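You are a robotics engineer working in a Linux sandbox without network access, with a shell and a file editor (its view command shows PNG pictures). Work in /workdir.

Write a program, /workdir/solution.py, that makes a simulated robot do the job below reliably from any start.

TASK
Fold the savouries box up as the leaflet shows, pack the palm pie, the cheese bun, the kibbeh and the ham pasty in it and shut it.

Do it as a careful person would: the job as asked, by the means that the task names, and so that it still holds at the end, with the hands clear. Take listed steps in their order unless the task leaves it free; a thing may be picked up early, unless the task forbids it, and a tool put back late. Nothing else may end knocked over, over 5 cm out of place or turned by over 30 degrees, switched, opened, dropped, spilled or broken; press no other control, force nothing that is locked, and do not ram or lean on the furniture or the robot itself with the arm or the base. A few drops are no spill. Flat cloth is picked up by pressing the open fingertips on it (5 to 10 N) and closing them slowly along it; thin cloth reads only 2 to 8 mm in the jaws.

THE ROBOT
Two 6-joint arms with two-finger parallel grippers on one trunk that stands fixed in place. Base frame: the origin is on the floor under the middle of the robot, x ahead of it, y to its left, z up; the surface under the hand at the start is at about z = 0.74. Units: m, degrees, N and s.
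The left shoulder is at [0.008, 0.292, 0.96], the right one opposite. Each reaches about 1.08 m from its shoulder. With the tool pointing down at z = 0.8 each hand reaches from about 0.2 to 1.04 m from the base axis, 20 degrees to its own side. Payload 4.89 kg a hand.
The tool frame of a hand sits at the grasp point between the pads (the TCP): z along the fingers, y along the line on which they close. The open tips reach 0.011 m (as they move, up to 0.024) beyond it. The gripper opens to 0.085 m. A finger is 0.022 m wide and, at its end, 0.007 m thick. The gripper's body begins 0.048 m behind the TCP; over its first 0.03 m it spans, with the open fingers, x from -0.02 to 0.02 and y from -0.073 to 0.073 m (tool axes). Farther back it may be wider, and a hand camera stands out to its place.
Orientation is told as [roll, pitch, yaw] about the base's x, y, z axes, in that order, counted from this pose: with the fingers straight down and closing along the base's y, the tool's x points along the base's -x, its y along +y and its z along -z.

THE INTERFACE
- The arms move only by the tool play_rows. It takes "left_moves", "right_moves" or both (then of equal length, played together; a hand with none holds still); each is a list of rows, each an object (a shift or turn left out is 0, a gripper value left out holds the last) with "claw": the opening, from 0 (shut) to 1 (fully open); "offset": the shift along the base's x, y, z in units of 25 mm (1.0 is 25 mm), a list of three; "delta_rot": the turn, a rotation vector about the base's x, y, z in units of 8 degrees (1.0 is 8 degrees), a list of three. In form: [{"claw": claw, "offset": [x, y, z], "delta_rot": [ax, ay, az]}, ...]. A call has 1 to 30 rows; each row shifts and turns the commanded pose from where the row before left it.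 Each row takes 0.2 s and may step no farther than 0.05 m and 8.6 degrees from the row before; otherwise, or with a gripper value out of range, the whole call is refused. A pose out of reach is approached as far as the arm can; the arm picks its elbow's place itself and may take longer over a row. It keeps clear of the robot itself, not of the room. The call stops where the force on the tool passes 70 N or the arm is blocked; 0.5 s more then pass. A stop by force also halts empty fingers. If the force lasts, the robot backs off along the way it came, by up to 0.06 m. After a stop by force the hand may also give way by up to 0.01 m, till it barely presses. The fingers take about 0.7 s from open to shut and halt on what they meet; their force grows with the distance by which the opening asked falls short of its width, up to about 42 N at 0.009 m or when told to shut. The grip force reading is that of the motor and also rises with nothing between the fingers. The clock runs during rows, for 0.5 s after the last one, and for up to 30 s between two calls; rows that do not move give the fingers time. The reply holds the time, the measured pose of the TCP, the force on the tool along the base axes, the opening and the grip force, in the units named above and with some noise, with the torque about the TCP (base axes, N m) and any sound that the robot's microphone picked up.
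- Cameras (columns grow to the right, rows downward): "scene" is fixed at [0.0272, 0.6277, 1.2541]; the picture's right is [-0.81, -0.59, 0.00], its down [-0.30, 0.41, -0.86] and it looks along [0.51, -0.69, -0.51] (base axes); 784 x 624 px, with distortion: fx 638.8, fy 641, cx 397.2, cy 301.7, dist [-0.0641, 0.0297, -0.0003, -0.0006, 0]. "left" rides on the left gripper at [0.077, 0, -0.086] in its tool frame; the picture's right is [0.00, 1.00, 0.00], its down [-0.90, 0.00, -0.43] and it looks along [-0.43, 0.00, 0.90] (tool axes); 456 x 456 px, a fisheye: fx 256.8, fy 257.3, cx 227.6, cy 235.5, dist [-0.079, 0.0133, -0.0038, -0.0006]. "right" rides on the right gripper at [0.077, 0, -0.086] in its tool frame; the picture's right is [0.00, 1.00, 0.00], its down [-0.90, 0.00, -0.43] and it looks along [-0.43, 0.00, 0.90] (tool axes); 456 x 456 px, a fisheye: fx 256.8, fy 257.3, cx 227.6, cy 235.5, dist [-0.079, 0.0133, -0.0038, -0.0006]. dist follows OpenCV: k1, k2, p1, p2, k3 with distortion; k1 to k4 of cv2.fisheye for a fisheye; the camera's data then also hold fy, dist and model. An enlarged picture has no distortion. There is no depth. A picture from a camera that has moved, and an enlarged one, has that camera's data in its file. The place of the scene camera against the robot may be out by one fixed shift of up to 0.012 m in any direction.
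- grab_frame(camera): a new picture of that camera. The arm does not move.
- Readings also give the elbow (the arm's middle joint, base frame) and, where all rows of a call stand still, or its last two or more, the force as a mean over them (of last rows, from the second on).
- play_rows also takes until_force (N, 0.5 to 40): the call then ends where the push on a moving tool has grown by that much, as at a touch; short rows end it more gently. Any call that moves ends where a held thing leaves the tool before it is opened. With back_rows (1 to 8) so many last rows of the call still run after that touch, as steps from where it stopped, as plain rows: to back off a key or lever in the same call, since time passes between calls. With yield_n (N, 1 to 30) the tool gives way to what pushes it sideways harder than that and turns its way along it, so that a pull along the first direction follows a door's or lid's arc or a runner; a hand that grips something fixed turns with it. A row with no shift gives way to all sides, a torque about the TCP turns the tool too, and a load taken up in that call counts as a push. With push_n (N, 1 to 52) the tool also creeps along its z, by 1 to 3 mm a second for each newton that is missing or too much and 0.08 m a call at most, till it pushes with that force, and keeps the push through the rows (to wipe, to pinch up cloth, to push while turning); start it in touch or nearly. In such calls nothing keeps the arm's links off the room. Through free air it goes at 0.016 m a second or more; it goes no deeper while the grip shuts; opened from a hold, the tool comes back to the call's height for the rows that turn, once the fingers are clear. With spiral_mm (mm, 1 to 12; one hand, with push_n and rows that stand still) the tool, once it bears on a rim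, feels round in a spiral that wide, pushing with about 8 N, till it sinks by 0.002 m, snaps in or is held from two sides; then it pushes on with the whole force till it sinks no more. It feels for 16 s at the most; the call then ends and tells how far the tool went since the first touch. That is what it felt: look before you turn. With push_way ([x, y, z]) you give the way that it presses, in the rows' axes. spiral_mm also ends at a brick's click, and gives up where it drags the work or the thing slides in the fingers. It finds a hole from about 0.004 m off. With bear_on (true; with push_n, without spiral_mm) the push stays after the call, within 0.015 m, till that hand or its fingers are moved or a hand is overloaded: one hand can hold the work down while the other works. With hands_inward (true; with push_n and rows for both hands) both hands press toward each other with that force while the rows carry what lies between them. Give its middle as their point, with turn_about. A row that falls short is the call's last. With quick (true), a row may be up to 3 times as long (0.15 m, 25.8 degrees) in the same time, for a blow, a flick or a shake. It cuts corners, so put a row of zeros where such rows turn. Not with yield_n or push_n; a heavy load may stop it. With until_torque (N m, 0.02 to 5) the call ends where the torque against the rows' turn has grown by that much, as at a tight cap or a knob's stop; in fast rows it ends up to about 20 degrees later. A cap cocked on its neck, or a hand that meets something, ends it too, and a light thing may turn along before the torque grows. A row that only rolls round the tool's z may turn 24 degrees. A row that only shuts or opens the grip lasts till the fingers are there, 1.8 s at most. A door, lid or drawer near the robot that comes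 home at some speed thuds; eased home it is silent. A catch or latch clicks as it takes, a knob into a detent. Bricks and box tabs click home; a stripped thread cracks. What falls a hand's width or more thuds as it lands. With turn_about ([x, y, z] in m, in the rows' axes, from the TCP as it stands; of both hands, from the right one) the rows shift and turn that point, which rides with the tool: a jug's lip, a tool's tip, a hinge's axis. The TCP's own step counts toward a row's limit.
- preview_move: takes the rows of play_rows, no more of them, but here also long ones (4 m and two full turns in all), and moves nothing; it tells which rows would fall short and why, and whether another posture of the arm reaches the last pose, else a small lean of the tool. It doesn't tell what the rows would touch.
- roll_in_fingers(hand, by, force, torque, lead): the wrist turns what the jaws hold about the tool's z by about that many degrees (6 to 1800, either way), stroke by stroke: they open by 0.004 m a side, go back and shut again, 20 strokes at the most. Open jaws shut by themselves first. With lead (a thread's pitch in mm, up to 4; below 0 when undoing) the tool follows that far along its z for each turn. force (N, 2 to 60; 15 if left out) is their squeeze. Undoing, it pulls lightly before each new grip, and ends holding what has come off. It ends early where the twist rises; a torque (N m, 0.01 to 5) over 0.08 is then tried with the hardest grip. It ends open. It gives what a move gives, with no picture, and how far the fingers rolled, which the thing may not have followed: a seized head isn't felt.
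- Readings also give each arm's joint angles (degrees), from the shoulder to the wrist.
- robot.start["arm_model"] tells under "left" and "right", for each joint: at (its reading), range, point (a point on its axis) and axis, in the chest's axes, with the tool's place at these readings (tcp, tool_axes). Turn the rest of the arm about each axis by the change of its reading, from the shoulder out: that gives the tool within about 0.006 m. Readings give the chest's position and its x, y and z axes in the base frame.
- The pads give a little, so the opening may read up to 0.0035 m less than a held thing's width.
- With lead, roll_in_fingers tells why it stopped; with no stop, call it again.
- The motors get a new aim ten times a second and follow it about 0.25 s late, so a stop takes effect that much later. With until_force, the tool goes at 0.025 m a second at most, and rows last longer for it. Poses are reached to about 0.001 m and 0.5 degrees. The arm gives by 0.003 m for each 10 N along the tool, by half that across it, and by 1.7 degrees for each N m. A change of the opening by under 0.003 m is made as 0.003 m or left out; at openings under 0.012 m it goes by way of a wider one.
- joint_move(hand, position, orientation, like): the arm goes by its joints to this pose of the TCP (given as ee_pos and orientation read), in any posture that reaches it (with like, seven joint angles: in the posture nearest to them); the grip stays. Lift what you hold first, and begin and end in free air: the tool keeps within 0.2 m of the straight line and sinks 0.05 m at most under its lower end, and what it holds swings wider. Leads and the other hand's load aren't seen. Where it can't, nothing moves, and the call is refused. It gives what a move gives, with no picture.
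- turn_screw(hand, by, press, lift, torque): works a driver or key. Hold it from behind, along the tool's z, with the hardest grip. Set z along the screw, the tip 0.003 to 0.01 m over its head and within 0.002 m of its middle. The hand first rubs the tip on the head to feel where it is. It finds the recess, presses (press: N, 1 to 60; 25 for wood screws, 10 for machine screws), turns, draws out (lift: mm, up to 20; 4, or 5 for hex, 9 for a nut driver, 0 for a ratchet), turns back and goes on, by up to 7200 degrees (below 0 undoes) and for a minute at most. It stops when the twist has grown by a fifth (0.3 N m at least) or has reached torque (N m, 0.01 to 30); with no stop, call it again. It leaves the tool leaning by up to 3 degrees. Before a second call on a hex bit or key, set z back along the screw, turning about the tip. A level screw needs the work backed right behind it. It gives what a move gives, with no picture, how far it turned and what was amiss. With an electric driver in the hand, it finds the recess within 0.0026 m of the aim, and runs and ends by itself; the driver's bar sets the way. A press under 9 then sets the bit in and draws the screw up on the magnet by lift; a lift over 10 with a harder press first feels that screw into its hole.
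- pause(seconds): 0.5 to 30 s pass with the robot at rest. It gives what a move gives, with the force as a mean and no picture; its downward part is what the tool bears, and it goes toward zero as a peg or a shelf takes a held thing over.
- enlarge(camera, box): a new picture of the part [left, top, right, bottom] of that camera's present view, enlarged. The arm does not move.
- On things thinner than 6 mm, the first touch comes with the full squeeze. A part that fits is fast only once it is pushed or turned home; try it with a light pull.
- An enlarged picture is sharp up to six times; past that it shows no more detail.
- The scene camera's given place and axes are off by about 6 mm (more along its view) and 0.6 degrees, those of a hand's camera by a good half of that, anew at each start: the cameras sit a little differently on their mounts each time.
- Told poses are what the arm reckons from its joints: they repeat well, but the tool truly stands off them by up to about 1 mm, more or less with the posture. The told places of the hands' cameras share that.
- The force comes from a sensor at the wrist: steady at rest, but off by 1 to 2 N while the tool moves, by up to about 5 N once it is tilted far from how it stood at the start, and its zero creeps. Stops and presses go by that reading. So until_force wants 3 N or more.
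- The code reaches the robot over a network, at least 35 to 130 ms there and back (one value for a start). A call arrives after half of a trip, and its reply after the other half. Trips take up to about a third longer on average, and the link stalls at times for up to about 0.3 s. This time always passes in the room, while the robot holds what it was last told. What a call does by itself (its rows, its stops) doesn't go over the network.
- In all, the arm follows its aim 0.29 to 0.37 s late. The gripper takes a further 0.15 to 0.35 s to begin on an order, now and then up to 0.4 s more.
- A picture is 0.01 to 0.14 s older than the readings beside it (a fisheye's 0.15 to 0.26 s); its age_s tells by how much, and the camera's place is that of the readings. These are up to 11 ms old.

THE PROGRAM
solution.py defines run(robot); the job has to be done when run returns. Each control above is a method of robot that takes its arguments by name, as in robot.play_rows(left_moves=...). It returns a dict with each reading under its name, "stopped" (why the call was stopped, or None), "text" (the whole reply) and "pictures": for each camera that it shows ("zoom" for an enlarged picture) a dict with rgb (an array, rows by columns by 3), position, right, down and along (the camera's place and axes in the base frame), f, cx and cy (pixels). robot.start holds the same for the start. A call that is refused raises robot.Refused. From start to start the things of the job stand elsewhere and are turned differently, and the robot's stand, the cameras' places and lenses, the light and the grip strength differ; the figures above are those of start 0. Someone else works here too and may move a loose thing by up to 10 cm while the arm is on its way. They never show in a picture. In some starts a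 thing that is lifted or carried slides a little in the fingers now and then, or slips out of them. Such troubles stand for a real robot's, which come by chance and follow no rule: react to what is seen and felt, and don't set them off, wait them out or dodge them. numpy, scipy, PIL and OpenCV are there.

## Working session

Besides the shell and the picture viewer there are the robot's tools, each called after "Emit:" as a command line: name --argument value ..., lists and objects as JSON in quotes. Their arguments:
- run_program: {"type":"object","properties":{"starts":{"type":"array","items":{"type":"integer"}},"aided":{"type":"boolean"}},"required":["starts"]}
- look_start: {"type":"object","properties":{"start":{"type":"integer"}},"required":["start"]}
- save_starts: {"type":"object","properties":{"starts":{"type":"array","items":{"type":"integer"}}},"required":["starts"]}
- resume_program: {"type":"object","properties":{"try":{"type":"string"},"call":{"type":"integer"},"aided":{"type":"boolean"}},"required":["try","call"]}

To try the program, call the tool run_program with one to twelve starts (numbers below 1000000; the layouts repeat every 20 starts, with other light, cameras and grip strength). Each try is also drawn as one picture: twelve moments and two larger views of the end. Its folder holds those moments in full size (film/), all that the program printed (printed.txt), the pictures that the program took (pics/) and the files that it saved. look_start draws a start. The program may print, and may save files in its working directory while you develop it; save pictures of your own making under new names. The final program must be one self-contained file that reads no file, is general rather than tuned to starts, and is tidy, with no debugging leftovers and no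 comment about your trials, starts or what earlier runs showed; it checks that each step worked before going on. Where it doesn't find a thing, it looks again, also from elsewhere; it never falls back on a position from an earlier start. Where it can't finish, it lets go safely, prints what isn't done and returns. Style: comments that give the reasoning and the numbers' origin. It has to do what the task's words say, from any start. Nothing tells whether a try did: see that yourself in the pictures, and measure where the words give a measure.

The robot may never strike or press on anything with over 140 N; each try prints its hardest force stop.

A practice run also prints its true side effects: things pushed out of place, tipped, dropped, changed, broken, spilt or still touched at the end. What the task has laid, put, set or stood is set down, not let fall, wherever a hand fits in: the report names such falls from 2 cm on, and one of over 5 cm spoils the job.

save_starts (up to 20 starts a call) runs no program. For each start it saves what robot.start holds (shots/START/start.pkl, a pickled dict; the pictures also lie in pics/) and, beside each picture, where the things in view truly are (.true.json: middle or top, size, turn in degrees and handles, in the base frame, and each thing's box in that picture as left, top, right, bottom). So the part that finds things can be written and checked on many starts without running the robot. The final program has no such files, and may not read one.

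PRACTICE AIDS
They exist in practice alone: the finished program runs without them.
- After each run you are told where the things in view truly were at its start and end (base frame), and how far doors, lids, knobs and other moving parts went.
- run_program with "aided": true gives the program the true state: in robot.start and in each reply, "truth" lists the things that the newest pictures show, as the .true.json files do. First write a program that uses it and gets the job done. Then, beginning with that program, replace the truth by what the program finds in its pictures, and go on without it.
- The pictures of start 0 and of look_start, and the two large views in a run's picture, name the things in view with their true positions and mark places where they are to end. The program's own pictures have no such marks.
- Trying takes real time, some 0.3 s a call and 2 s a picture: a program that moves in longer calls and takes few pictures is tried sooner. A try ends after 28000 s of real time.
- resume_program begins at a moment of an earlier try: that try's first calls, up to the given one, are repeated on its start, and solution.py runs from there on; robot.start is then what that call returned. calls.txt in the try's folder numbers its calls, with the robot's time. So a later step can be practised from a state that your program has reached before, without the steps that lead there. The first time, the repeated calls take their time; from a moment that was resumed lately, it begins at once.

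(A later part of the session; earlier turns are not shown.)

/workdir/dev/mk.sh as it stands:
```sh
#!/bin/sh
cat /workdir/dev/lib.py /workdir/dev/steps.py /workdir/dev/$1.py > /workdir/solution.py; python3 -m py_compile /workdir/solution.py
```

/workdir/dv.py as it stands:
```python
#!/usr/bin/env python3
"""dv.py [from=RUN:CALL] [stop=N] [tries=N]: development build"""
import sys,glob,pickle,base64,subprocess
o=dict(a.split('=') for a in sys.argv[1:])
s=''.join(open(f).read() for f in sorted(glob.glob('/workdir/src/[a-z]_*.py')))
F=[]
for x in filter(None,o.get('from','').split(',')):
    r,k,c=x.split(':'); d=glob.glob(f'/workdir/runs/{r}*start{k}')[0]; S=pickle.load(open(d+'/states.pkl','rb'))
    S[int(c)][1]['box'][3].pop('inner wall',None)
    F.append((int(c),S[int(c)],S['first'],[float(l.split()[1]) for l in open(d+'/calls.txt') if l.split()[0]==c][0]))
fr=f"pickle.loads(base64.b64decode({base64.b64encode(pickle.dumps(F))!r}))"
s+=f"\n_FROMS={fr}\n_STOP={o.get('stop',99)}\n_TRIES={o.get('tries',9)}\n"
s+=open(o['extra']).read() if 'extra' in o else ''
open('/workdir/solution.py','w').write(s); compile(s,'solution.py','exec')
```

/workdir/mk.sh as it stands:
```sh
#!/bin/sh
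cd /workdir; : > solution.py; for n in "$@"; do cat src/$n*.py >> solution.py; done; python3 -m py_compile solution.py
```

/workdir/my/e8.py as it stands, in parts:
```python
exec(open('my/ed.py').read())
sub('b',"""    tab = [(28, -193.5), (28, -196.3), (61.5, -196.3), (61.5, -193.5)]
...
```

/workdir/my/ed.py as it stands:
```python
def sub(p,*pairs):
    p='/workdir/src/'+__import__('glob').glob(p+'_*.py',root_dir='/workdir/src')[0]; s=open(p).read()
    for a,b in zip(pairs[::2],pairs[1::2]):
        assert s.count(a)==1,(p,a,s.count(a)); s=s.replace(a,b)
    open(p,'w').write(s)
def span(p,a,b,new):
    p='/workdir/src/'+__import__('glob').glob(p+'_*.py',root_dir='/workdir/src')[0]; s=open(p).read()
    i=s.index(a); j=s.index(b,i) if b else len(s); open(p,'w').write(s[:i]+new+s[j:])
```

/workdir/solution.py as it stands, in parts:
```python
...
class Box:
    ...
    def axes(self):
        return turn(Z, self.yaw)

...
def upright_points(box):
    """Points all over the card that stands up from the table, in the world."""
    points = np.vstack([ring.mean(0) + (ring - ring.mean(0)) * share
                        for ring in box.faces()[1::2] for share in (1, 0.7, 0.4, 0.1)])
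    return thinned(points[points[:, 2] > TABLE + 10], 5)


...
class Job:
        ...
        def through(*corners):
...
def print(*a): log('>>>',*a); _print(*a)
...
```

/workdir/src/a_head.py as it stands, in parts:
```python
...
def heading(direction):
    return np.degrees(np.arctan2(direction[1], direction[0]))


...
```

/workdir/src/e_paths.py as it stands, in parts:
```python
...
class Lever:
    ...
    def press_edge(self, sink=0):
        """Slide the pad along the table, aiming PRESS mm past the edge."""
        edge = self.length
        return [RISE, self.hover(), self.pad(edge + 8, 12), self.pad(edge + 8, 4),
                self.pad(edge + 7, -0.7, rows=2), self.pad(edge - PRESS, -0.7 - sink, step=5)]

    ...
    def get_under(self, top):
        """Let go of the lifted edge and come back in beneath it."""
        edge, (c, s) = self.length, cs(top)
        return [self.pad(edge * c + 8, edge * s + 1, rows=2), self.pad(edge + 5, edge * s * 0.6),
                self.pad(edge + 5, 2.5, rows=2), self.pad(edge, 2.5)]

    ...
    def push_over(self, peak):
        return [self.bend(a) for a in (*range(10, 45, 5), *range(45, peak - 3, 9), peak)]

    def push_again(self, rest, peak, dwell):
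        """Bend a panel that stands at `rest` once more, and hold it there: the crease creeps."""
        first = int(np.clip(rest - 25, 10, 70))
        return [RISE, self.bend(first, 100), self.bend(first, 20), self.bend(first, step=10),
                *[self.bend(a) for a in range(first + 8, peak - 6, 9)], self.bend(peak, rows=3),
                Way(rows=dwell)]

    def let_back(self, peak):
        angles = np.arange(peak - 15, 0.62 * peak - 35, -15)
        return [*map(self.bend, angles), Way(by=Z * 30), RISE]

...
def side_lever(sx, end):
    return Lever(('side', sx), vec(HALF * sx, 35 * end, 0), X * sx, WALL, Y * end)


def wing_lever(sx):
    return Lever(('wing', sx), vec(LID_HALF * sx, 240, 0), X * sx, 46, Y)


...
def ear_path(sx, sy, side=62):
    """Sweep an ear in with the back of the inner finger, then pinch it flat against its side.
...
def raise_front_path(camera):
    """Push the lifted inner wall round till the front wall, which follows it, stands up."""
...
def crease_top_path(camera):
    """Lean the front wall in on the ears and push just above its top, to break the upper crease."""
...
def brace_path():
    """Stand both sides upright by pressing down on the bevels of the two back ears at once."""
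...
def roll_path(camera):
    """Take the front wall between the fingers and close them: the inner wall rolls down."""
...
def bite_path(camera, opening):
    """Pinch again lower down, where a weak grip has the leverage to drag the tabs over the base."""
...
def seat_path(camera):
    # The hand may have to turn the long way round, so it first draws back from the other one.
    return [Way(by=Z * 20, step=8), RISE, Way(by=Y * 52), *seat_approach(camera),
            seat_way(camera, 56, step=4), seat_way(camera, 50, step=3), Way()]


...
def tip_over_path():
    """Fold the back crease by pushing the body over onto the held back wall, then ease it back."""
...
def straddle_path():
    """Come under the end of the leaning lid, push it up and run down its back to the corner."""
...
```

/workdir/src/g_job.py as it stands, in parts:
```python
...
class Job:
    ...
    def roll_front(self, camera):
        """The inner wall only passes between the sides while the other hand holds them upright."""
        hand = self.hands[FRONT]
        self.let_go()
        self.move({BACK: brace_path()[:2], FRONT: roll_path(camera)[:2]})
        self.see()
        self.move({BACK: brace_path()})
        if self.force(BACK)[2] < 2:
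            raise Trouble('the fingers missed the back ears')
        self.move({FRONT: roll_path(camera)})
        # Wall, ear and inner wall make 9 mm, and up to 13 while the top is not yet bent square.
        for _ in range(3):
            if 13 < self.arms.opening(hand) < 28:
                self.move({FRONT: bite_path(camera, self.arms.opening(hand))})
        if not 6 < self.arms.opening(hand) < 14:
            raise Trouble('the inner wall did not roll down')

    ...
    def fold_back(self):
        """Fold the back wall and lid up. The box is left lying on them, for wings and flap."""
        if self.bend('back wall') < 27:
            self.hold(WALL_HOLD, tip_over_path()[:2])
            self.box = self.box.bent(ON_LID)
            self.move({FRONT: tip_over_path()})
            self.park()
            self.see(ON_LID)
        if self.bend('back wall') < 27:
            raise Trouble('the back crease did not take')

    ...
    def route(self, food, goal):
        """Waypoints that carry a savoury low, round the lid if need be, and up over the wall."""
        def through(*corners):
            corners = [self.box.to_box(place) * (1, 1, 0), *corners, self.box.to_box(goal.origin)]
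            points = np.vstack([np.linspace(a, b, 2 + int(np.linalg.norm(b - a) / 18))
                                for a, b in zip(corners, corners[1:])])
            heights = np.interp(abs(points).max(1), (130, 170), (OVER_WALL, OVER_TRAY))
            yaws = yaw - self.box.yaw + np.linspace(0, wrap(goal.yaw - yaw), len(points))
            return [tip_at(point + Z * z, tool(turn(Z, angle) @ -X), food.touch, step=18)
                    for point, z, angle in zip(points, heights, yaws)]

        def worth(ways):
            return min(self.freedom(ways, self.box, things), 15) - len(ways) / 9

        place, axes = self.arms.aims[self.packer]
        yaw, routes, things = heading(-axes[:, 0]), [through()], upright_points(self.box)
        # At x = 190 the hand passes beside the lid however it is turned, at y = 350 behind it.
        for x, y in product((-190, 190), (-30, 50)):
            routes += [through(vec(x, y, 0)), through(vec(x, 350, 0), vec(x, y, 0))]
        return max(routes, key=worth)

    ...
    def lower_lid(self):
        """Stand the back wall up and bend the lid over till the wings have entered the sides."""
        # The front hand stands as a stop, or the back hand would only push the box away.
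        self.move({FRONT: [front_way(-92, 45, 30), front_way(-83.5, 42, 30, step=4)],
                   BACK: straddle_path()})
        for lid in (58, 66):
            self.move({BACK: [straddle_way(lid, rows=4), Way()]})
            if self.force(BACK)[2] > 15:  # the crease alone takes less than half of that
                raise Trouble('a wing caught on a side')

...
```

```bash
cd /workdir && python3 - <<'E'
exec(open('my/ed.py').read())
sub('g',"""        yaw, routes, things = heading(-axes[:, 0]), [through()], upright_points(self.box)
""","""        yaw, things = heading(-axes[:, 0]), upright_points(self.box)
        routes = [through()]
""")
E
python3 my/t5.py 0 11 19; cat > my/lint.py <<'E'
import ast,re,collections,builtins,symtable
s=open('/workdir/solution.py').read(); t=ast.parse(s)
words=collections.Counter([n.id for n in ast.walk(t) if isinstance(n,ast.Name) and isinstance(n.ctx,ast.Load)]+[n.attr for n in ast.walk(t) if isinstance(n,ast.Attribute) and isinstance(n.ctx,ast.Load)])
for n in ast.walk(t):
    if isinstance(n,(ast.FunctionDef,ast.ClassDef)) and not words[n.name] and not n.name.startswith('__'): print('unused def',n.name)
    if isinstance(n,(ast.Import,ast.ImportFrom)):
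        for a in n.names:
            if not words[a.asname or a.name]: print('unused import',a.name)
    if isinstance(n,ast.Attribute) and isinstance(n.ctx,ast.Store) and not words[n.attr]: print('unused attr',n.attr)
    if isinstance(n,ast.AnnAssign) and not words[n.target.id]: print('unused field',n.target.id)
    if isinstance(n,ast.FunctionDef):
        loads={m.id for m in ast.walk(n) if isinstance(m,ast.Name) and isinstance(m.ctx,ast.Load)}
        for m in ast.walk(n):
            if isinstance(m,ast.Name) and isinstance(m.ctx,ast.Store) and m.id not in loads and m.id!='_': print('unused local',n.name,m.id)
        for a in n.args.args:
            if a.arg not in loads and a.arg!='self': print('unused arg',n.name,a.arg)
for n in t.body:
    if isinstance(n,ast.Assign):
        for m in ast.walk(n):
            if isinstance(m,ast.Name) and isinstance(m.ctx,ast.Store) and not words[m.id]: print('unused global',m.id)
top=symtable.symtable(s,'s','exec'); G={x.get_name() for x in top.get_symbols() if x.is_assigned() or x.is_imported()}
def walk(tb):
    for x in tb.get_symbols():
        if x.is_global() and x.get_name() not in G and not hasattr(builtins,x.get_name()): print('undefined',tb.get_name(),x.get_name())
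    for c in tb.get_children(): walk(c)
walk(top)
names=[n.name for n in t.body if isinstance(n,(ast.FunctionDef,ast.ClassDef))]; print('dups',[k for k,v in collections.Counter(names).items() if v>1],'long',sum(len(l)>100 for l in s.split('\n')),'lines',s.count('\n'))
E
./mk.sh a b c d e f g && python3 my/lint.py; grep -n "square" solution.py; python3 my/t19.py 062 2>&1 | tail -15
```

```text
0 [469 -33  24] -1,1: 19 19 19 10 19 50 12 12 [470,-30,0] 72 85 42 routes 20/16 20/23 20/14 20/22 5s
11 [ 418  319 -174] 1,1: 43 7 26 [400,120,-215] 33 [440,210,-205] 24 24 7 9 [410,285,-190] 38 70 36 routes 16/35 20/40 19/39 13/43 7s
19 [380 236  19] 1,1: 62 [480,150,20] 30 27 30 29 48 [530,60,20] 32 32 72 50 30 routes 20/20 20/20 20/13 20/14 4s
unused def run
dups [] long 0 lines 1922
191:def square(size):
196:    return cv2.morphologyEx(np.uint8(mask), cv2.MORPH_OPEN, square(size))
225:        hands = cv2.dilate(without_specks(self.light < 0.45, 5), square(9))
382:        within, around = shape - cv2.erode(shape, square(9)), cv2.dilate(shape, square(9)) - shape
443:    inside = [view.bare[cv2.erode(view.cover(box.faces()), square(5)) > 0] for view in views]
483:            labels = cv2.connectedComponents(bare | cv2.dilate(taken, square(7)))[1]
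623:    it, through the shoulder. The second wrist joint is 100 from the centre, square to the tool,
1081:    """How far the box is from lying square before the robot, where the arms cross least."""
1546:        # Wall, ear and inner wall make 9 mm, and up to 13 while the top is not yet bent square.
side 116 med -0.6 mad 0.7 p90 1.7 >8: 0
ear 32 med 0.2 mad 0.5 p90 1.9 >8: 0
front wall 16 med -0.9 mad 0.9 p90 1.1 >8: 0
wall top 16 med 0.7 mad 2.4 p90 15.6 >8: 3
base 9 med -0.1 mad 0.2 p90 0.4 >8: 0
back wall 9 med -0.2 mad 0.2 p90 0.4 >8: 0
wing 20 med -0.9 mad 1.4 p90 2.1 >8: 0
flap 8 med 0.4 mad 0.6 p90 2.2 >8: 0
[('062:55:159', 'wall top', 90, -16), ('062:59:138', 'wall top', 90, -16), ('062:71:152', 'wall top', 90, -18)]
bare [np.float64(0.004), np.float64(0.004), np.float64(0.004), np.float64(0.004), np.float64(0.004)]
```

```bash
cd /workdir && python3 - <<'E'
import glob,numpy as np,sys,types
def load(d):
    m=types.ModuleType(d); sys.modules[d]=m; exec(''.join(open(f).read() for f in sorted(glob.glob(d+'/[a-g]_*.py'))),m.__dict__); return m.__dict__
A,B=load('src_pre_tidy'),load('src')
for e in ['ear_path(1,-1)','ear_path(-1,1,70)','raise_front_path(X)','crease_top_path(-X)','roll_path(X)','bite_path(X,15)','tip_over_path()','straddle_path()','brace_path()','seat_path(X)','wing_lever(1).get_under(30)','wing_lever(1).push_over(176)','wing_lever(1).let_back(176)','FLAP_LEVER.push_again(30,100,5)','side_lever(1,1).press_edge(1)']:
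    a,b=(repr(eval(e,g)) for g in (A,B)); print(e,a==b,end='; ')
print(all(np.array_equal(A['PANELS'][k].outline,B['PANELS'][k].outline) for k in A['PANELS']))
E
./dv.py
```

```text
ear_path(1,-1) True; ear_path(-1,1,70) True; raise_front_path(X) True; crease_top_path(-X) True; roll_path(X) True; bite_path(X,15) True; tip_over_path() True; straddle_path() True; brace_path() True; seat_path(X) True; wing_lever(1).get_under(30) True; wing_lever(1).push_over(176) True; wing_lever(1).let_back(176) True; FLAP_LEVER.push_again(30,100,5) True; side_lever(1,1).press_edge(1) True; True
```

Emit:
run_program --starts '[71,91,59,48,55,62]' --aided true

```text
start 71: the program ran to its end; ended at 757 s after 402 calls; force stops 0; side effects: none; picture: runs/063_start71/film.png
truly, at the start (base frame, m): savouries box middle [0.42, 0.319, 0.741], turned -175.0 degrees; palm pie middle [0.461, -0.141, 0.758], turned -132.0 degrees; savouries box inside top [0.42, 0.317, 0.743], turned -175.0 degrees; cheese bun middle [0.405, -0.203, 0.758], turned -132.0 degrees; kibbeh middle [0.524, -0.197, 0.758], turned -52.0 degrees; ham pasty middle [0.469, -0.259, 0.755], turned -32.0 degrees; savouries box leaflet middle [0.724, 0.373, 0.873], turned -87.0 degrees; savouries box left back ear middle [0.537, 0.222, 0.741], turned to 0.0 degrees (shut 90.0, open 0.0); savouries box left side middle [0.527, 0.329, 0.741], turned to -0.0 degrees (shut 90.0, open 0.0); savouries box back wall middle [0.43, 0.211, 0.741], turned to -0.0 degrees (shut 90.0, open 0.0); savouries box left lid wing middle [0.537, 0.114, 0.741], turned to 0.0 degrees (shut 90.0, open 0.0); savouries box left front ear middle [0.517, 0.436, 0.741], turned to -0.0 degrees (shut 90.0, open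 0.0); savouries box lid middle [0.44, 0.108, 0.741], turned to 0.0 degrees (shut 90.0, open 0.0); savouries box front wall middle [0.409, 0.426, 0.741], turned to -0.0 degrees (shut 90.0, open 0.0); small baking tray middle [0.465, -0.201, 0.744], turned -132.0 degrees; savouries box wall top middle [0.407, 0.456, 0.741], turned to -0.0 degrees (shut 90.0, open 0.0)
truly, at the end (base frame, m): savouries box wall top middle [0.462, 0.36, 0.795], turned to 83.0 degrees (shut 90.0, open 0.0); savouries box front wall middle [0.463, 0.364, 0.768], turned to 89.5 degrees (shut 90.0, open 0.0); savouries box lid flap middle [0.46, 0.352, 0.771], turned to 87.1 degrees (shut 90.0, open 0.0); savouries box inner wall middle [0.461, 0.357, 0.769], turned to 96.1 degrees (shut 90.0, open 0.0); savouries box lid middle [0.44, 0.278, 0.794], turned to 92.7 degrees (shut 90.0, open 0.0); savouries box right side middle [0.363, 0.306, 0.768], turned to 89.3 degrees (shut 90.0, open 0.0); savouries box left side middle [0.521, 0.264, 0.768], turned to 90.0 degrees (shut 90.0, open 0.0); savouries box back wall middle [0.421, 0.205, 0.768], turned to 87.7 degrees (shut 90.0, open 0.0); savouries box leaflet middle [0.724, 0.373, 0.873], turned -87.0 degrees; small baking tray middle [0.465, -0.201, 0.744], turned -132.0 degrees
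truly, parts that move: savouries box left back ear turns from 90 (shut) to 0 (open) degrees: 0 at the start, -0.5 to 110.5 on the way, 89.5 at the end; savouries box left side turns from 90 (shut) to 0 (open) degrees: -0 at the start, -0 to 108.4 on the way, 90 at the end; savouries box back wall turns from 90 (shut) to 0 (open) degrees: -0 at the start, -1 to 90.5 on the way, 87.7 at the end; savouries box left lid wing turns from 90 (shut) to 0 (open) degrees: 0 at the start, 0 to 172 on the way, 96.8 at the end; savouries box left front ear turns from 90 (shut) to 0 (open) degrees: -0 at the start, -0.6 to 155.6 on the way, 89.6 at the end; savouries box lid turns from 90 (shut) to 0 (open) degrees: 0 at the start, -0.5 to 92.7 on the way, 92.7 at the end; savouries box front wall turns from 90 (shut) to 0 (open) degrees: -0 at the start, -0 to 117.1 on the way, 89.5 at the end; savouries box wall top turns from 90 (shut) to 0 (open) degrees: -0 at the start, -0 to 83.2 on the way, 83 at the end
The box is folded, packed and shut.

start 91: the program ran to its end; ended at 729 s after 419 calls; force stops 0; side effects: none; picture: runs/063_start91/film.png
truly, at the start (base frame, m): savouries box middle [0.42, 0.319, 0.741], turned -175.0 degrees; palm pie middle [0.461, -0.141, 0.758], turned -132.0 degrees; savouries box inside top [0.42, 0.317, 0.743], turned -175.0 degrees; cheese bun middle [0.405, -0.203, 0.758], turned -132.0 degrees; kibbeh middle [0.524, -0.197, 0.758], turned -52.0 degrees; ham pasty middle [0.469, -0.259, 0.755], turned -32.0 degrees; savouries box left back ear middle [0.537, 0.222, 0.741], turned to 0.0 degrees (shut 90.0, open 0.0); savouries box back wall middle [0.43, 0.211, 0.741], turned to -0.0 degrees (shut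 90.0, open 0.0); savouries box left side middle [0.527, 0.329, 0.741], turned to -0.0 degrees (shut 90.0, open 0.0); savouries box left lid wing middle [0.537, 0.114, 0.741], turned to 0.0 degrees (shut 90.0, open 0.0); savouries box leaflet middle [0.724, 0.373, 0.873], turned -87.0 degrees; savouries box lid middle [0.44, 0.108, 0.741], turned to 0.0 degrees (shut 90.0, open 0.0); savouries box right back ear middle [0.322, 0.201, 0.741], turned to 0.0 degrees (shut 90.0, open 0.0); savouries box left front ear middle [0.517, 0.436, 0.741], turned to -0.0 degrees (shut 90.0, open 0.0); savouries box right lid wing middle [0.343, 0.096, 0.741], turned to 0.0 degrees (shut 90.0, open 0.0); savouries box right side middle [0.312, 0.308, 0.741], turned to -0.0 degrees (shut 90.0, open 0.0)
truly, at the end (base frame, m): savouries box middle [0.442, 0.27, 0.741], turned 165.0 degrees; savouries box wall top middle [0.463, 0.346, 0.795], turned to 83.4 degrees (shut 90.0, open 0.0); savouries box front wall middle [0.463, 0.349, 0.768], turned to 89.5 degrees (shut 90.0, open 0.0); savouries box inner wall middle [0.461, 0.342, 0.769], turned to 95.8 degrees (shut 90.0, open 0.0); savouries box lid flap middle [0.46, 0.338, 0.771], turned to 86.8 degrees (shut 90.0, open 0.0); savouries box right front ear middle [0.412, 0.36, 0.768], turned to 89.6 degrees (shut 90.0, open 0.0); savouries box lid middle [0.44, 0.263, 0.794], turned to 93.0 degrees (shut 90.0, open 0.0); savouries box right lid wing middle [0.369, 0.286, 0.773], turned to 96.7 degrees (shut 90.0, open 0.0); savouries box left side middle [0.52, 0.248, 0.768], turned to 89.5 degrees (shut 90.0, open 0.0); savouries box right side middle [0.363, 0.292, 0.768], turned to 89.4 degrees (shut 90.0, open 0.0);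 savouries box back wall middle [0.42, 0.19, 0.768], turned to 87.7 degrees (shut 90.0, open 0.0); savouries box leaflet middle [0.724, 0.373, 0.873], turned -87.0 degrees; small baking tray middle [0.465, -0.201, 0.744], turned -132.0 degrees
truly, parts that move: savouries box left back ear turns from 90 (shut) to 0 (open) degrees: 0 at the start, -0.6 to 111.9 on the way, 89.5 at the end; savouries box back wall turns from 90 (shut) to 0 (open) degrees: -0 at the start, -1.2 to 90.5 on the way, 87.7 at the end; savouries box left side turns from 90 (shut) to 0 (open) degrees: -0 at the start, -0 to 107.8 on the way, 89.5 at the end; savouries box left lid wing turns from 90 (shut) to 0 (open) degrees: 0 at the start, 0 to 172 on the way, 96.6 at the end; savouries box lid turns from 90 (shut) to 0 (open) degrees: 0 at the start, -0.6 to 93 on the way, 93 at the end; savouries box right back ear turns from 90 (shut) to 0 (open) degrees: 0 at the start, -0.6 to 113.2 on the way, 89.7 at the end; savouries box left front ear turns from 90 (shut) to 0 (open) degrees: -0 at the start, -0.6 to 156 on the way, 89.6 at the end; savouries box right lid wing turns from 90 (shut) to 0 (open) degrees: 0 at the start, -0.1 to 172 on the way, 96.7 at the end
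The box is folded, packed and shut.

start 59: the program ran to its end; ended at 687 s after 400 calls; force stops 0; side effects: none; picture: runs/063_start59/film.png
truly, at the start (base frame, m): savouries box middle [0.381, 0.236, 0.741], turned 19.0 degrees; palm pie middle [0.404, -0.239, 0.758], turned 11.0 degrees; savouries box inside top [0.38, 0.237, 0.743], turned 19.0 degrees; cheese bun middle [0.486, -0.223, 0.758], turned 11.0 degrees; kibbeh middle [0.387, -0.157, 0.758], turned 91.0 degrees; ham pasty middle [0.469, -0.14, 0.755], turned 111.0 degrees; savouries box right front ear middle [0.518, 0.17, 0.741], turned to -0.0 degrees (shut 90.0, open 0.0); savouries box right side middle [0.483, 0.271, 0.741], turned to -0.0 degrees (shut 90.0, open 0.0); savouries box front wall middle [0.416, 0.133, 0.741], turned to -0.0 degrees (shut 90.0, open 0.0); savouries box wall top middle [0.426, 0.105, 0.741], turned to -0.0 degrees (shut 90.0, open 0.0); savouries box inner wall middle [0.436, 0.077, 0.741], turned to -0.0 degrees (shut 90.0, open 0.0); savouries box leaflet middle [0.704, 0.374, 0.873], turned -74.0 degrees; savouries box right back ear middle [0.447, 0.373, 0.741], turned to 0.0 degrees (shut 90.0, open 0.0); savouries box left front ear middle [0.314, 0.099, 0.741], turned to -0.0 degrees (shut 90.0, open 0.0); savouries box back wall middle [0.345, 0.338, 0.741], turned to -0.0 degrees (shut 90.0, open 0.0); savouries box left side middle [0.279, 0.2, 0.741], turned to -0.0 degrees (shut 90.0, open 0.0)
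truly, at the end (base frame, m): savouries box wall top middle [0.581, 0.018, 0.794], turned to 90.8 degrees (shut 90.0, open 0.0); savouries box front wall middle [0.582, 0.015, 0.768], turned to 89.5 degrees (shut 90.0, open 0.0); savouries box lid flap middle [0.577, 0.026, 0.772], turned to 87.3 degrees (shut 90.0, open 0.0); savouries box lid middle [0.545, 0.096, 0.794], turned to 92.5 degrees (shut 90.0, open 0.0); savouries box left lid wing middle [0.479, 0.063, 0.774], turned to 96.6 degrees (shut 90.0, open 0.0); savouries box right side middle [0.623, 0.124, 0.768], turned to 89.3 degrees (shut 90.0, open 0.0); savouries box left side middle [0.474, 0.056, 0.768], turned to 90.0 degrees (shut 90.0, open 0.0); savouries box back wall middle [0.514, 0.165, 0.768], turned to 87.7 degrees (shut 90.0, open 0.0); savouries box leaflet middle [0.704, 0.374, 0.873], turned -74.0 degrees; small baking tray middle [0.436, -0.19, 0.744], turned 11.0 degrees
truly, parts that move: savouries box right front ear turns from 90 (shut) to 0 (open) degrees: -0 at the start, -0.6 to 157.1 on the way, 89.6 at the end; savouries box right side turns from 90 (shut) to 0 (open) degrees: -0 at the start, -0 to 109.9 on the way, 89.3 at the end; savouries box front wall turns from 90 (shut) to 0 (open) degrees: -0 at the start, -0 to 120.7 on the way, 89.5 at the end; savouries box wall top turns from 90 (shut) to 0 (open) degrees: -0 at the start, -0 to 92 on the way, 90.8 at the end; savouries box inner wall turns from 90 (shut) to 0 (open) degrees: -0 at the start, -0 to 114.3 on the way, 88.4 at the end; savouries box right back ear turns from 90 (shut) to 0 (open) degrees: 0 at the start, -0.6 to 111.7 on the way, 89.5 at the end; savouries box left front ear turns from 90 (shut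) to 0 (open) degrees: -0 at the start, -0.6 to 157.1 on the way, 89.6 at the end; savouries box back wall turns from 90 (shut) to 0 (open) degrees: -0 at the start, -0.9 to 90.5 on the way, 87.7 at the end
crease a wing: the fingers did not get hold of the side
The box is folded, packed and shut.

start 48: the program ran to its end; ended at 615 s after 344 calls; force stops 0; side effects: none; picture: runs/063_start48/film.png
truly, at the start (base frame, m): savouries box middle [0.428, 0.097, 0.741], turned -12.0 degrees; palm pie middle [0.494, -0.324, 0.758], turned 36.0 degrees; savouries box inside top [0.428, 0.099, 0.743], turned -12.0 degrees; cheese bun middle [0.562, -0.275, 0.758], turned 36.0 degrees; kibbeh middle [0.445, -0.257, 0.758], turned 116.0 degrees; ham pasty middle [0.512, -0.207, 0.755], turned 136.0 degrees; savouries box leaflet middle [0.791, 0.193, 0.873], turned -103.0 degrees; savouries box right side middle [0.534, 0.074, 0.741], turned to -0.0 degrees (shut 90.0, open 0.0); savouries box right back ear middle [0.557, 0.179, 0.741], turned to 0.0 degrees (shut 90.0, open 0.0); savouries box right front ear middle [0.511, -0.031, 0.741], turned to -0.0 degrees (shut 90.0, open 0.0); small baking tray middle [0.503, -0.266, 0.744], turned 36.0 degrees; savouries box right lid wing middle [0.569, 0.286, 0.741], turned to 0.0 degrees (shut 90.0, open 0.0); savouries box back wall middle [0.451, 0.203, 0.741], turned to -0.0 degrees (shut 90.0, open 0.0); savouries box front wall middle [0.405, -0.009, 0.741], turned to -0.0 degrees (shut 90.0, open 0.0); savouries box wall top middle [0.398, -0.038, 0.741], turned to -0.0 degrees (shut 90.0, open 0.0); savouries box lid middle [0.473, 0.304, 0.741], turned to 0.0 degrees (shut 90.0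, open 0.0)
truly, at the end (base frame, m): savouries box wall top middle [0.489, -0.018, 0.794], turned to 93.2 degrees (shut 90.0, open 0.0); savouries box front wall middle [0.489, -0.022, 0.768], turned to 89.5 degrees (shut 90.0, open 0.0); savouries box lid flap middle [0.488, -0.01, 0.77], turned to 86.6 degrees (shut 90.0, open 0.0); savouries box inner wall middle [0.489, -0.015, 0.768], turned to 86.0 degrees (shut 90.0, open 0.0); savouries box lid middle [0.487, 0.067, 0.793], turned to 93.2 degrees (shut 90.0, open 0.0); savouries box left lid wing middle [0.412, 0.063, 0.773], turned to 96.5 degrees (shut 90.0, open 0.0); savouries box right side middle [0.569, 0.062, 0.768], turned to 90.2 degrees (shut 90.0, open 0.0); savouries box left side middle [0.406, 0.059, 0.768], turned to 90.4 degrees (shut 90.0, open 0.0); savouries box back wall middle [0.486, 0.143, 0.768], turned to 87.7 degrees (shut 90.0, open 0.0); small baking tray middle [0.503, -0.266, 0.744], turned 36.0 degrees; savouries box leaflet middle [0.791, 0.193, 0.873], turned -103.0 degrees
truly, parts that move: savouries box right side turns from 90 (shut) to 0 (open) degrees: -0 at the start, -0 to 109.5 on the way, 90.2 at the end; savouries box right back ear turns from 90 (shut) to 0 (open) degrees: 0 at the start, -0.5 to 111.4 on the way, 89.5 at the end; savouries box right front ear turns from 90 (shut) to 0 (open) degrees: -0 at the start, -0.5 to 158.3 on the way, 89.6 at the end; savouries box right lid wing turns from 90 (shut) to 0 (open) degrees: 0 at the start, 0 to 172 on the way, 96.3 at the end; savouries box back wall turns from 90 (shut) to 0 (open) degrees: -0 at the start, -1 to 90.5 on the way, 87.7 at the end; savouries box front wall turns from 90 (shut) to 0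 (open) degrees: -0 at the start, -0 to 122.5 on the way, 89.5 at the end; savouries box wall top turns from 90 (shut) to 0 (open) degrees: -0 at the start, -0 to 95 on the way, 93.2 at the end; savouries box lid turns from 90 (shut) to 0 (open) degrees: 0 at the start, -0.6 to 93.2 on the way, 93.2 at the end
The box is folded, packed and shut.

start 55: the program ran to its end; ended at 634 s after 360 calls; force stops 0; side effects: none; picture: runs/063_start55/film.png
truly, at the start (base frame, m): savouries box middle [0.474, 0.21, 0.741], turned 20.0 degrees; palm pie middle [0.648, -0.088, 0.758], turned 159.0 degrees; savouries box inside top [0.474, 0.211, 0.743], turned 20.0 degrees; cheese bun middle [0.57, -0.058, 0.758], turned 159.0 degrees; kibbeh middle [0.619, -0.166, 0.758], turned -121.0 degrees; ham pasty middle [0.541, -0.137, 0.755], turned -101.0 degrees; savouries box leaflet middle [0.805, 0.365, 0.873], turned -107.0 degrees; small baking tray middle [0.594, -0.112, 0.744], turned 159.0 degrees; savouries box right side middle [0.576, 0.246, 0.741], turned to -0.0 degrees (shut 90.0, open 0.0); savouries box right front ear middle [0.612, 0.144, 0.741], turned to -0.0 degrees (shut 90.0, open 0.0); savouries box right back ear middle [0.54, 0.347, 0.741], turned to 0.0 degrees (shut 90.0, open 0.0); savouries box front wall middle [0.51, 0.108, 0.741], turned to -0.0 degrees (shut 90.0, open 0.0); savouries box wall top middle [0.52, 0.079, 0.741], turned to -0.0 degrees (shut 90.0, open 0.0); savouries box inner wall middle [0.53, 0.052, 0.741], turned to -0.0 degrees (shut 90.0, open 0.0); savouries box back wall middle [0.438, 0.312, 0.741], turned to -0.0 degrees (shut 90.0, open 0.0); savouries box right lid wing middle [0.494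, 0.444, 0.741], turned to 0.0 degrees (shut 90.0, open 0.0)
truly, at the end (base frame, m): savouries box wall top middle [0.472, 0.116, 0.794], turned to 90.6 degrees (shut 90.0, open 0.0); savouries box front wall middle [0.471, 0.112, 0.768], turned to 89.5 degrees (shut 90.0, open 0.0); savouries box lid flap middle [0.473, 0.124, 0.77], turned to 86.4 degrees (shut 90.0, open 0.0); savouries box lid middle [0.486, 0.2, 0.793], turned to 93.3 degrees (shut 90.0, open 0.0); savouries box left lid wing middle [0.411, 0.209, 0.773], turned to 96.6 degrees (shut 90.0, open 0.0); savouries box left side middle [0.404, 0.206, 0.768], turned to 89.8 degrees (shut 90.0, open 0.0); savouries box right side middle [0.565, 0.18, 0.768], turned to 89.4 degrees (shut 90.0, open 0.0); savouries box back wall middle [0.498, 0.275, 0.768], turned to 87.7 degrees (shut 90.0, open 0.0); small baking tray middle [0.591, -0.117, 0.744], turned 162.0 degrees; savouries box leaflet middle [0.805, 0.365, 0.873], turned -107.0 degrees
truly, parts that move: savouries box right side turns from 90 (shut) to 0 (open) degrees: -0 at the start, -0 to 109.6 on the way, 89.4 at the end; savouries box right front ear turns from 90 (shut) to 0 (open) degrees: -0 at the start, -0.6 to 158.1 on the way, 89.6 at the end; savouries box right back ear turns from 90 (shut) to 0 (open) degrees: 0 at the start, -0.6 to 108.7 on the way, 89.5 at the end; savouries box front wall turns from 90 (shut) to 0 (open) degrees: -0 at the start, -0 to 122.3 on the way, 89.5 at the end; savouries box wall top turns from 90 (shut) to 0 (open) degrees: -0 at the start, -0 to 91.1 on the way, 90.6 at the end; savouries box inner wall turns from 90 (shut) to 0 (open) degrees: -0 at the start, -0 to 110.9 on the way,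 88.6 at the end; savouries box back wall turns from 90 (shut) to 0 (open) degrees: -0 at the start, -0.6 to 90.5 on the way, 87.7 at the end; savouries box right lid wing turns from 90 (shut) to 0 (open) degrees: 0 at the start, 0 to 172 on the way, 96.6 at the end
The box is folded, packed and shut.

start 62: the program ran to its end; ended at 666 s after 388 calls; force stops 0; side effects: none; picture: runs/063_start62/film.png
truly, at the start (base frame, m): savouries box middle [0.436, 0.221, 0.741], turned -7.0 degrees; palm pie middle [0.511, -0.176, 0.758], turned 117.0 degrees; savouries box inside top [0.436, 0.223, 0.743], turned -7.0 degrees; cheese bun middle [0.474, -0.101, 0.758], turned 117.0 degrees; kibbeh middle [0.436, -0.214, 0.758], turned -163.0 degrees; ham pasty middle [0.399, -0.139, 0.755], turned -143.0 degrees; savouries box leaflet middle [0.743, 0.182, 0.873], turned -92.0 degrees; savouries box right front ear middle [0.531, 0.101, 0.741], turned to -0.0 degrees (shut 90.0, open 0.0); savouries box right side middle [0.544, 0.208, 0.741], turned to -0.0 degrees (shut 90.0, open 0.0); savouries box front wall middle [0.423, 0.113, 0.741], turned to -0.0 degrees (shut 90.0, open 0.0); savouries box wall top middle [0.42, 0.084, 0.741], turned to -0.0 degrees (shut 90.0, open 0.0); savouries box inner wall middle [0.416, 0.055, 0.741], turned to -0.0 degrees (shut 90.0, open 0.0); savouries box right back ear middle [0.556, 0.315, 0.741], turned to 0.0 degrees (shut 90.0, open 0.0); savouries box back wall middle [0.449, 0.328, 0.741], turned to -0.0 degrees (shut 90.0, open 0.0); small baking tray middle [0.455, -0.157, 0.744], turned 117.0 degrees; savouries box left front ear middle [0.316, 0.127, 0.741], turned to -0.0 degrees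 (shut 90.0, open 0.0)
truly, at the end (base frame, m): savouries box wall top middle [0.479, 0.133, 0.795], turned to 89.7 degrees (shut 90.0, open 0.0); savouries box front wall middle [0.478, 0.13, 0.768], turned to 89.5 degrees (shut 90.0, open 0.0); savouries box lid flap middle [0.479, 0.142, 0.772], turned to 87.2 degrees (shut 90.0, open 0.0); savouries box lid middle [0.485, 0.219, 0.794], turned to 92.5 degrees (shut 90.0, open 0.0); savouries box left side middle [0.403, 0.218, 0.768], turned to 89.8 degrees (shut 90.0, open 0.0); savouries box right side middle [0.566, 0.205, 0.768], turned to 89.3 degrees (shut 90.0, open 0.0); savouries box back wall middle [0.491, 0.294, 0.768], turned to 87.7 degrees (shut 90.0, open 0.0); small baking tray middle [0.455, -0.157, 0.744], turned 117.0 degrees; savouries box leaflet middle [0.743, 0.182, 0.873], turned -92.0 degrees
truly, parts that move: savouries box right front ear turns from 90 (shut) to 0 (open) degrees: -0 at the start, -0.5 to 155.4 on the way, 89.6 at the end; savouries box right side turns from 90 (shut) to 0 (open) degrees: -0 at the start, -0 to 110.4 on the way, 89.3 at the end; savouries box front wall turns from 90 (shut) to 0 (open) degrees: -0 at the start, -0 to 116.3 on the way, 89.5 at the end; savouries box wall top turns from 90 (shut) to 0 (open) degrees: -0 at the start, -0 to 97.9 on the way, 89.7 at the end; savouries box inner wall turns from 90 (shut) to 0 (open) degrees: -0 at the start, -0 to 109.5 on the way, 89.5 at the end; savouries box right back ear turns from 90 (shut) to 0 (open) degrees: 0 at the start, -0.5 to 114.9 on the way, 89.5 at the end; savouries box back wall turns from 90 (shut) to 0 (open) degrees: -0 at the start, -0.8 to 90.5 on the way, 87.7 at the end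; savouries box left front ear turns from 90 (shut) to 0 (open) degrees: -0 at the start, -1.1 to 155.5 on the way, 89.6 at the end
The box is folded, packed and shut.
```

```bash
cd /workdir; cp -r src src_063; ./sm 063; ./lg 063 59 "DONE 5" | cut -c1-200 | head -24; echo; ./lg 063 55 "DONE 1 " | cut -c1-200 | head -60
```

```text
48: 0@34 1@42 2@54 3@79 4@114 5@135 (490 60 0) 6@168 7@176 8@183 9@198 10@227 11@255 12@284 13@316 14@344 <The box is folded, packed and shut.> 
55: 0@34 1@42 (480 195 -10) 2@80 3@105 4@141 5@162 6@182 7@190 8@197 9@212 10@241 11@270 12@301 13@332 14@360 <The box is folded, packed and shut.> 
59: 0@34 (470 135 20) 1@68 2@80 3@105 4@139 5@160 (550 90 25) <crease a wing: the fingers did not get hold of the side> (550 90 25) 6@208 7@216 8@223 9@238 10@272 11@303 12@339 13@372 14@400 <The box is folded, packed and shut.> 
62: 0@34 (480 165 0) 1@68 2@80 3@105 (480 210 -5) 4@167 5@188 6@208 7@216 8@223 9@238 10@267 11@298 12@331 13@360 14@388 <The box is folded, packed and shut.> 
71: 0@34 1@42 2@54 (400 135 -215) (400 135 -215) 3@93 (440 210 -205) 4@153 5@174 (440 285 -195) 6@207 7@215 8@222 9@237 10@270 11@302 12@337 13@374 14@402 <The box is folded, packed and shut.> 
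91: 0@34 (400 285 -180) 1@68 2@80 (400 135 -215) (400 135 -215) 3@119 (440 195 -210) (440 195 -210) 4@179 (440 270 -195) 5@213 6@233 7@241 8@248 9@263 10@293 11@325 12@357 13@391 14@419 <The box is folded, packed and shut.> 
== DONE 5 fold up the back wall at call 160, 302s
  plan (469 134 18) -> (550 90 25) [30, 27, 53, 50, 26] 2.2s
#161 306s slide_to:1424<make_room L(-1 262 253)w85 tilt 36  
#162 308s slide_to:1425<make_room R(-82 49 165)w70 tilt 36  
  see#166  [e530 d0.2 b0.000] err(-0.9 0.9 -0.1)  0.3s 
#167 319s slide_to:1427<make_room R(-81 19 72)w3g4.9 tilt 36  
>>> crease a wing: the fingers did not get hold of the side
#169 324s back_off:1379<_back L(-2 264 318)w85 R(-82 18 242)w15 tilt 36  
#170 325s back_off:1382<_back L(-2 314 318)w85 R(-82 -31 242)w15 tilt 36  
#171 327s park:1367 L(-0 260 254)w85 R(-1 -139 254)w85 tilt 36  
      trim left [-0.1 -0.1 -0. ] 0.1deg
      trim right [-0.9  0.3 -0.3] 0.2deg
  see#175  [e625 d0.3 b0.000] err(-0.3 0.9 -0.1)  0.4s 
  plan (468 134 18) -> (550 90 25) [30, 27, 53, 50, 26] 2.4s
#176 332s slide_to:1424<make_room L(-0 260 254)w85 tilt 36  
#177 335s slide_to:1425<make_room R(-81 49 165)w70 tilt 36  
  see#181  [e525 d0.2 b0.000] err(-0.9 0.6 -0.2)  0.3s 
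#182 343s slide_to:1427<make_room R(-81 19 73)w3g16.0 tilt 36  
#184 352s slide_to:1439<make_room L(-0 260 254)w85 R(-83 55 184)w70 tilt 35  
  see#188  [e546 d0.2 b0.000] err(1.0 1.4 0.2)  0.5s 
#189 355s hold:1340<fold L(-108 240 133)w47 R(-1 164 129)w0g17.4 tilt 35  
  see#193  [e474 d0.2 b0.000] err(0.0 0.6 0.0)  0.3s 
#194 359s hold:1342<fold R(-1 164 6)F(-6 -1 16)w0g11.2 tilt 35  
#195 360s hold:1347<fold R(-1 164 6)F(-8 -2 35)w0g10.9 tilt 35  

== DONE 1 fold up a side at call 42, 59s
  plan (477 211 18) -> (480 195 -10) [27, 29, 29, 24, 29, 19, 29, 29, 29] 1.7s
#43 64s let_go:1359<slide_to R(1 -46 103)w0g19.9  
#44 66s slide_to:1424<make_room L(-0 259 179)w85  
#45 68s slide_to:1425<make_room R(-81 -10 121)w70  
  see#49  [e441 d0.2 b0.000] err(-0.0 1.2 -0.2)  0.3s 
#50 74s slide_to:1427<make_room R(-81 -10 23)w3g20.2 |box(0.3 -2.2 -0.1) LS=90 
#52 84s slide_to:1439<make_room L(0 260 179)w85 R(-81 -10 140)w70 |box(4.1 -0.8 1.3) LS=70 
  see#56  [e534 d0.2 b0.000] err(-0.2 1.4 -0.3)  0.4s 
#57 88s hold:1340<fold_ears L(-134 130 112)w14 R(0 -45 128)w0g19.8  
  see#61  [e560 d0.2 b0.000] err(0.1 1.0 -0.4)  0.3s 
#62 92s hold:1342<fold_ears R(1 -45 8)F(-4 -3 22)w0g14.5  
#63 92s hold:1347<fold_ears R(0 -45 7)F(-2 -3 35)w0g14.9  
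#64 93s hold:1347<fold_ears R(1 -45 8)F(-1 -2 40)w0g15.1  
  see#68  [e331 d0.2 b0.000] err(-0.1 1.0 -0.4)  0.3s 
#70 107s fold_ears:1498 L(0 101 131)w50 R(0 -45 8)F(-1 -1 40)w0g15.1 LBE=86 LS=62 
  see#74  [e398 d0.2 b0.000] err(-0.0 1.3 -0.4)  0.5s 
#76 122s fold_ears:1498 L(1 100 130)w50 R(0 -45 8)F(-1 -1 40)w0g15.2 RBE=88 RS=62 
  see#80  [e414 d0.2 b0.000] err(-0.0 1.3 -0.4)  0.5s 
== DONE 2 turn in two ears at call 80, 123s
#81 127s let_go:1359<hold R(-0 -46 102)w0g19.4  
#82 131s hold:1340<fold_ears L(0 46 129)w0g20.7 R(-135 -131 112)w14  
  see#86  [e471 d0.2 b0.001] err(0.1 1.1 -0.3)  0.3s 
#87 135s hold:1342<fold_ears L(-0 45 3)F(-1 -1 17)w0g20.3  
#88 136s hold:1347<fold_ears L(-0 45 3)F(-6 -3 41)w0g19.7  
#89 137s hold:1347<fold_ears L(-0 45 3)F(-2 -1 41)w0g19.5  
  see#93  [e328 d0.2 b0.000] err(0.0 1.1 -0.3)  0.3s 
#95 152s fold_ears:1498 L(-0 45 3)F(1 -0 40)w0g20.2 R(-0 -101 129)w50 LFE=88 
  see#99  [e408 d0.2 b0.000] err(0.2 1.4 -0.4)  0.5s 
#101 166s fold_ears:1498 L(-0 45 3)F(1 1 40)w0g19.8 R(0 -100 128)w50 RFE=88 
  see#105  [e414 d0.2 b0.000] err(0.2 1.4 -0.4)  0.5s 
== DONE 3 turn in two ears at call 105, 167s
#106 174s lift:1457<raise_front L(-0 45 3)F(0 7 40)w0g19.8 R(0 -168 4)F(-3 -16 9)w50g9.5  
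#107 178s lift:1465<raise_front L(-0 45 3)F(0 7 40)w0g19.8 R(0 -152 42)F(-1 -11 7)w49g6.5 IW=32 WT=15 
#110 196s raise_front:1523<lock_front L(0 45 3)F(1 1 41)w0g20.1 R(-0 -108 137)w46 FW=67 IW=22 LS=54 RFE=90 RS=53 HANDS 14@56/71
  see#114  [e407 d0.4 b0.000] err(0.1 1.8 -0.4)  1.3s 
#116 212s raise_front:1531<lock_front L(-0 45 3)F(1 1 41)w0g21.0 R(125 -31 114)w0g20.0 LS=70 RS=70 
  see#120  [e376 d0.4 b0.000] err(0.3 2.0 -0.4)  0.7s 
#121 216s let_go:1359<roll_front L(-1 44 104)w0g19.9  
#122 220s roll_front:1540<lock_front L(0 78 112)w85 R(2 -152 130)w38  
  see#126  [e533 d0.3 b0.000] err(0.5 1.3 -0.4)  0.4s 
#127 235s roll_front:1542<lock_front L(1 78 41)F(2 -2 8)w52g0.9 LS=92 RS=92 
   ! 129 stopped in row 1 (right hand): the held thing left the tool; the commanded pose is now the measured one
   ! 130 stopped in row 11 (right hand): the held thing left the tool; the commanded pose is now the measured one
   ! 131 stopped in row 12 (right hand): the held thing left the tool; the commanded pose is now the measured one
#132 255s roll_front:1545<lock_front L(1 78 40)F(-1 -1 10)w53g1.7 R(-0 -78 27)w9g16.0 FW=90 IW=111 WT=69 
   ! 133 heard: click, click
#134 263s seat_front:1556<lock_front L(-55 -77 61)F(-5 2 28)w0g15.0 R(-0 -79 26)F(-1 -3 10)w10g16.3 IW=99 RS=89 WT=81 HANDS 7@30/31
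#135 265s seat_front:1562<lock_front L(-55 -77 60)F(-3 3 40)w0g15.5 R(-0 -79 27)w12 IW=88 WT=91 HANDS 7@2/7
#136 268s seat_front:1564<lock_front L(-40 130 105)w0g18.0  HANDS 8@0/10
#137 273s seat_front:1565<lock_front L(0 260 179)w84 R(-0 -140 179)w85  
      trim left [ 0.2  0.1 -0.3] 0.4deg
      trim right [-0.4 -0.1 -0.4] 0.5deg
  see#141  [e723 d0.2 b0.000] err(-0.0 0.9 -0.2) WT=75/90 1.6s 
== DONE 4 lock the front wall at call 141, 274s
#142 280s hold:1340<fold_back L(-0 117 128)w0g18.4 R(0 -115 106)w70  
  see#146  [e705 d0.2 b0.000] err(0.4 1.6 -0.2)  0.3s 
#147 284s hold:1342<fold_back L(0 117 3)F(-1 -2 17)w0g18.3  
#148 285s hold:1347<fold_back L(-0 117 3)F(-2 -3 34)w0g18.0  
#149 286s hold:1347<fold_back L(-0 117 3)F(-2 0 35)w0g18.3  
```

```bash
cd /workdir && grep -h "slide_to" runs/06[23]_start*/log.txt | grep -E "w[0-9]g|w[0-9] " | sed -E 's/.* (w[0-9]+(g[0-9.]+)?).*/\1/; s/.*\)(w[0-9]+(g[0-9.]+)?).*/\1/' | tr '\n' ' '; echo; grep -h "HANDS" runs/06[23]_start*/log.txt | sed -E 's/^#[0-9]+ [0-9]+s ([a-z_]+):.*HANDS ([0-9]+).*/\1 \2/' | sort | uniq -c | sort -k2,2 -k3,3n | tr '\n' ';'
```

```text
w0g19.2 w3g6.5 w3g6.4 w0g14.7 w3g19.8 w0g20.5 w3g19.8 w3g20.2 w0g24.2 w3g32.7 w3g32.1 w0g20.2 w3g19.9 w0g19.0 w3g20.0 w3g19.9 w0g15.5 w3g16.1 w3g5.8 w0g16.8 w3g4.5 w3g16.2 w3g15.9 w0g30.7 w3g34.5 w3g34.7 w3g34.5 w0g21.5 w3g25.1 w0g21.8 w3g25.5 w3g24.9 w0g23.4 w3g24.9 w3g24.3 w0g21.0 w3g22.5 w0g20.9 w3g21.9 w3g21.8 w0g19.4 w3g21.5 w3g21.9 w3g32.1 w0g30.4 w3g32.3 w3g32.7 w0g19.9 w3g20.2 w0g20.3 w3g20.0 w3g20.1 w0g16.1 w3g16.1 w3g4.9 w3g16.0 w0g17.1 w3g15.8 w3g16.1 w0g26.3 w3g28.3 w0g25.2 w3g28.7 w0g27.4 w3g28.9 w3g29.3 w0g20.7 w3g21.9 w0g21.6 w3g21.9 w3g22.5 w0g21.2 w3g21.9 w3g22.3 w0g26.3 w3g27.8 w0g26.0 w3g27.5 w0g24.3 w3g27.6 w3g9.7 w0g22.9 w3g8.6 w3g8.2 
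      2 fold 9;      4 fold 10;      2 fold 11;      5 fold 12;      5 fold 13;      4 fold 14;      3 raise_front 13;      2 raise_front 14;     34 seat_front 7;     12 seat_front 8;
```

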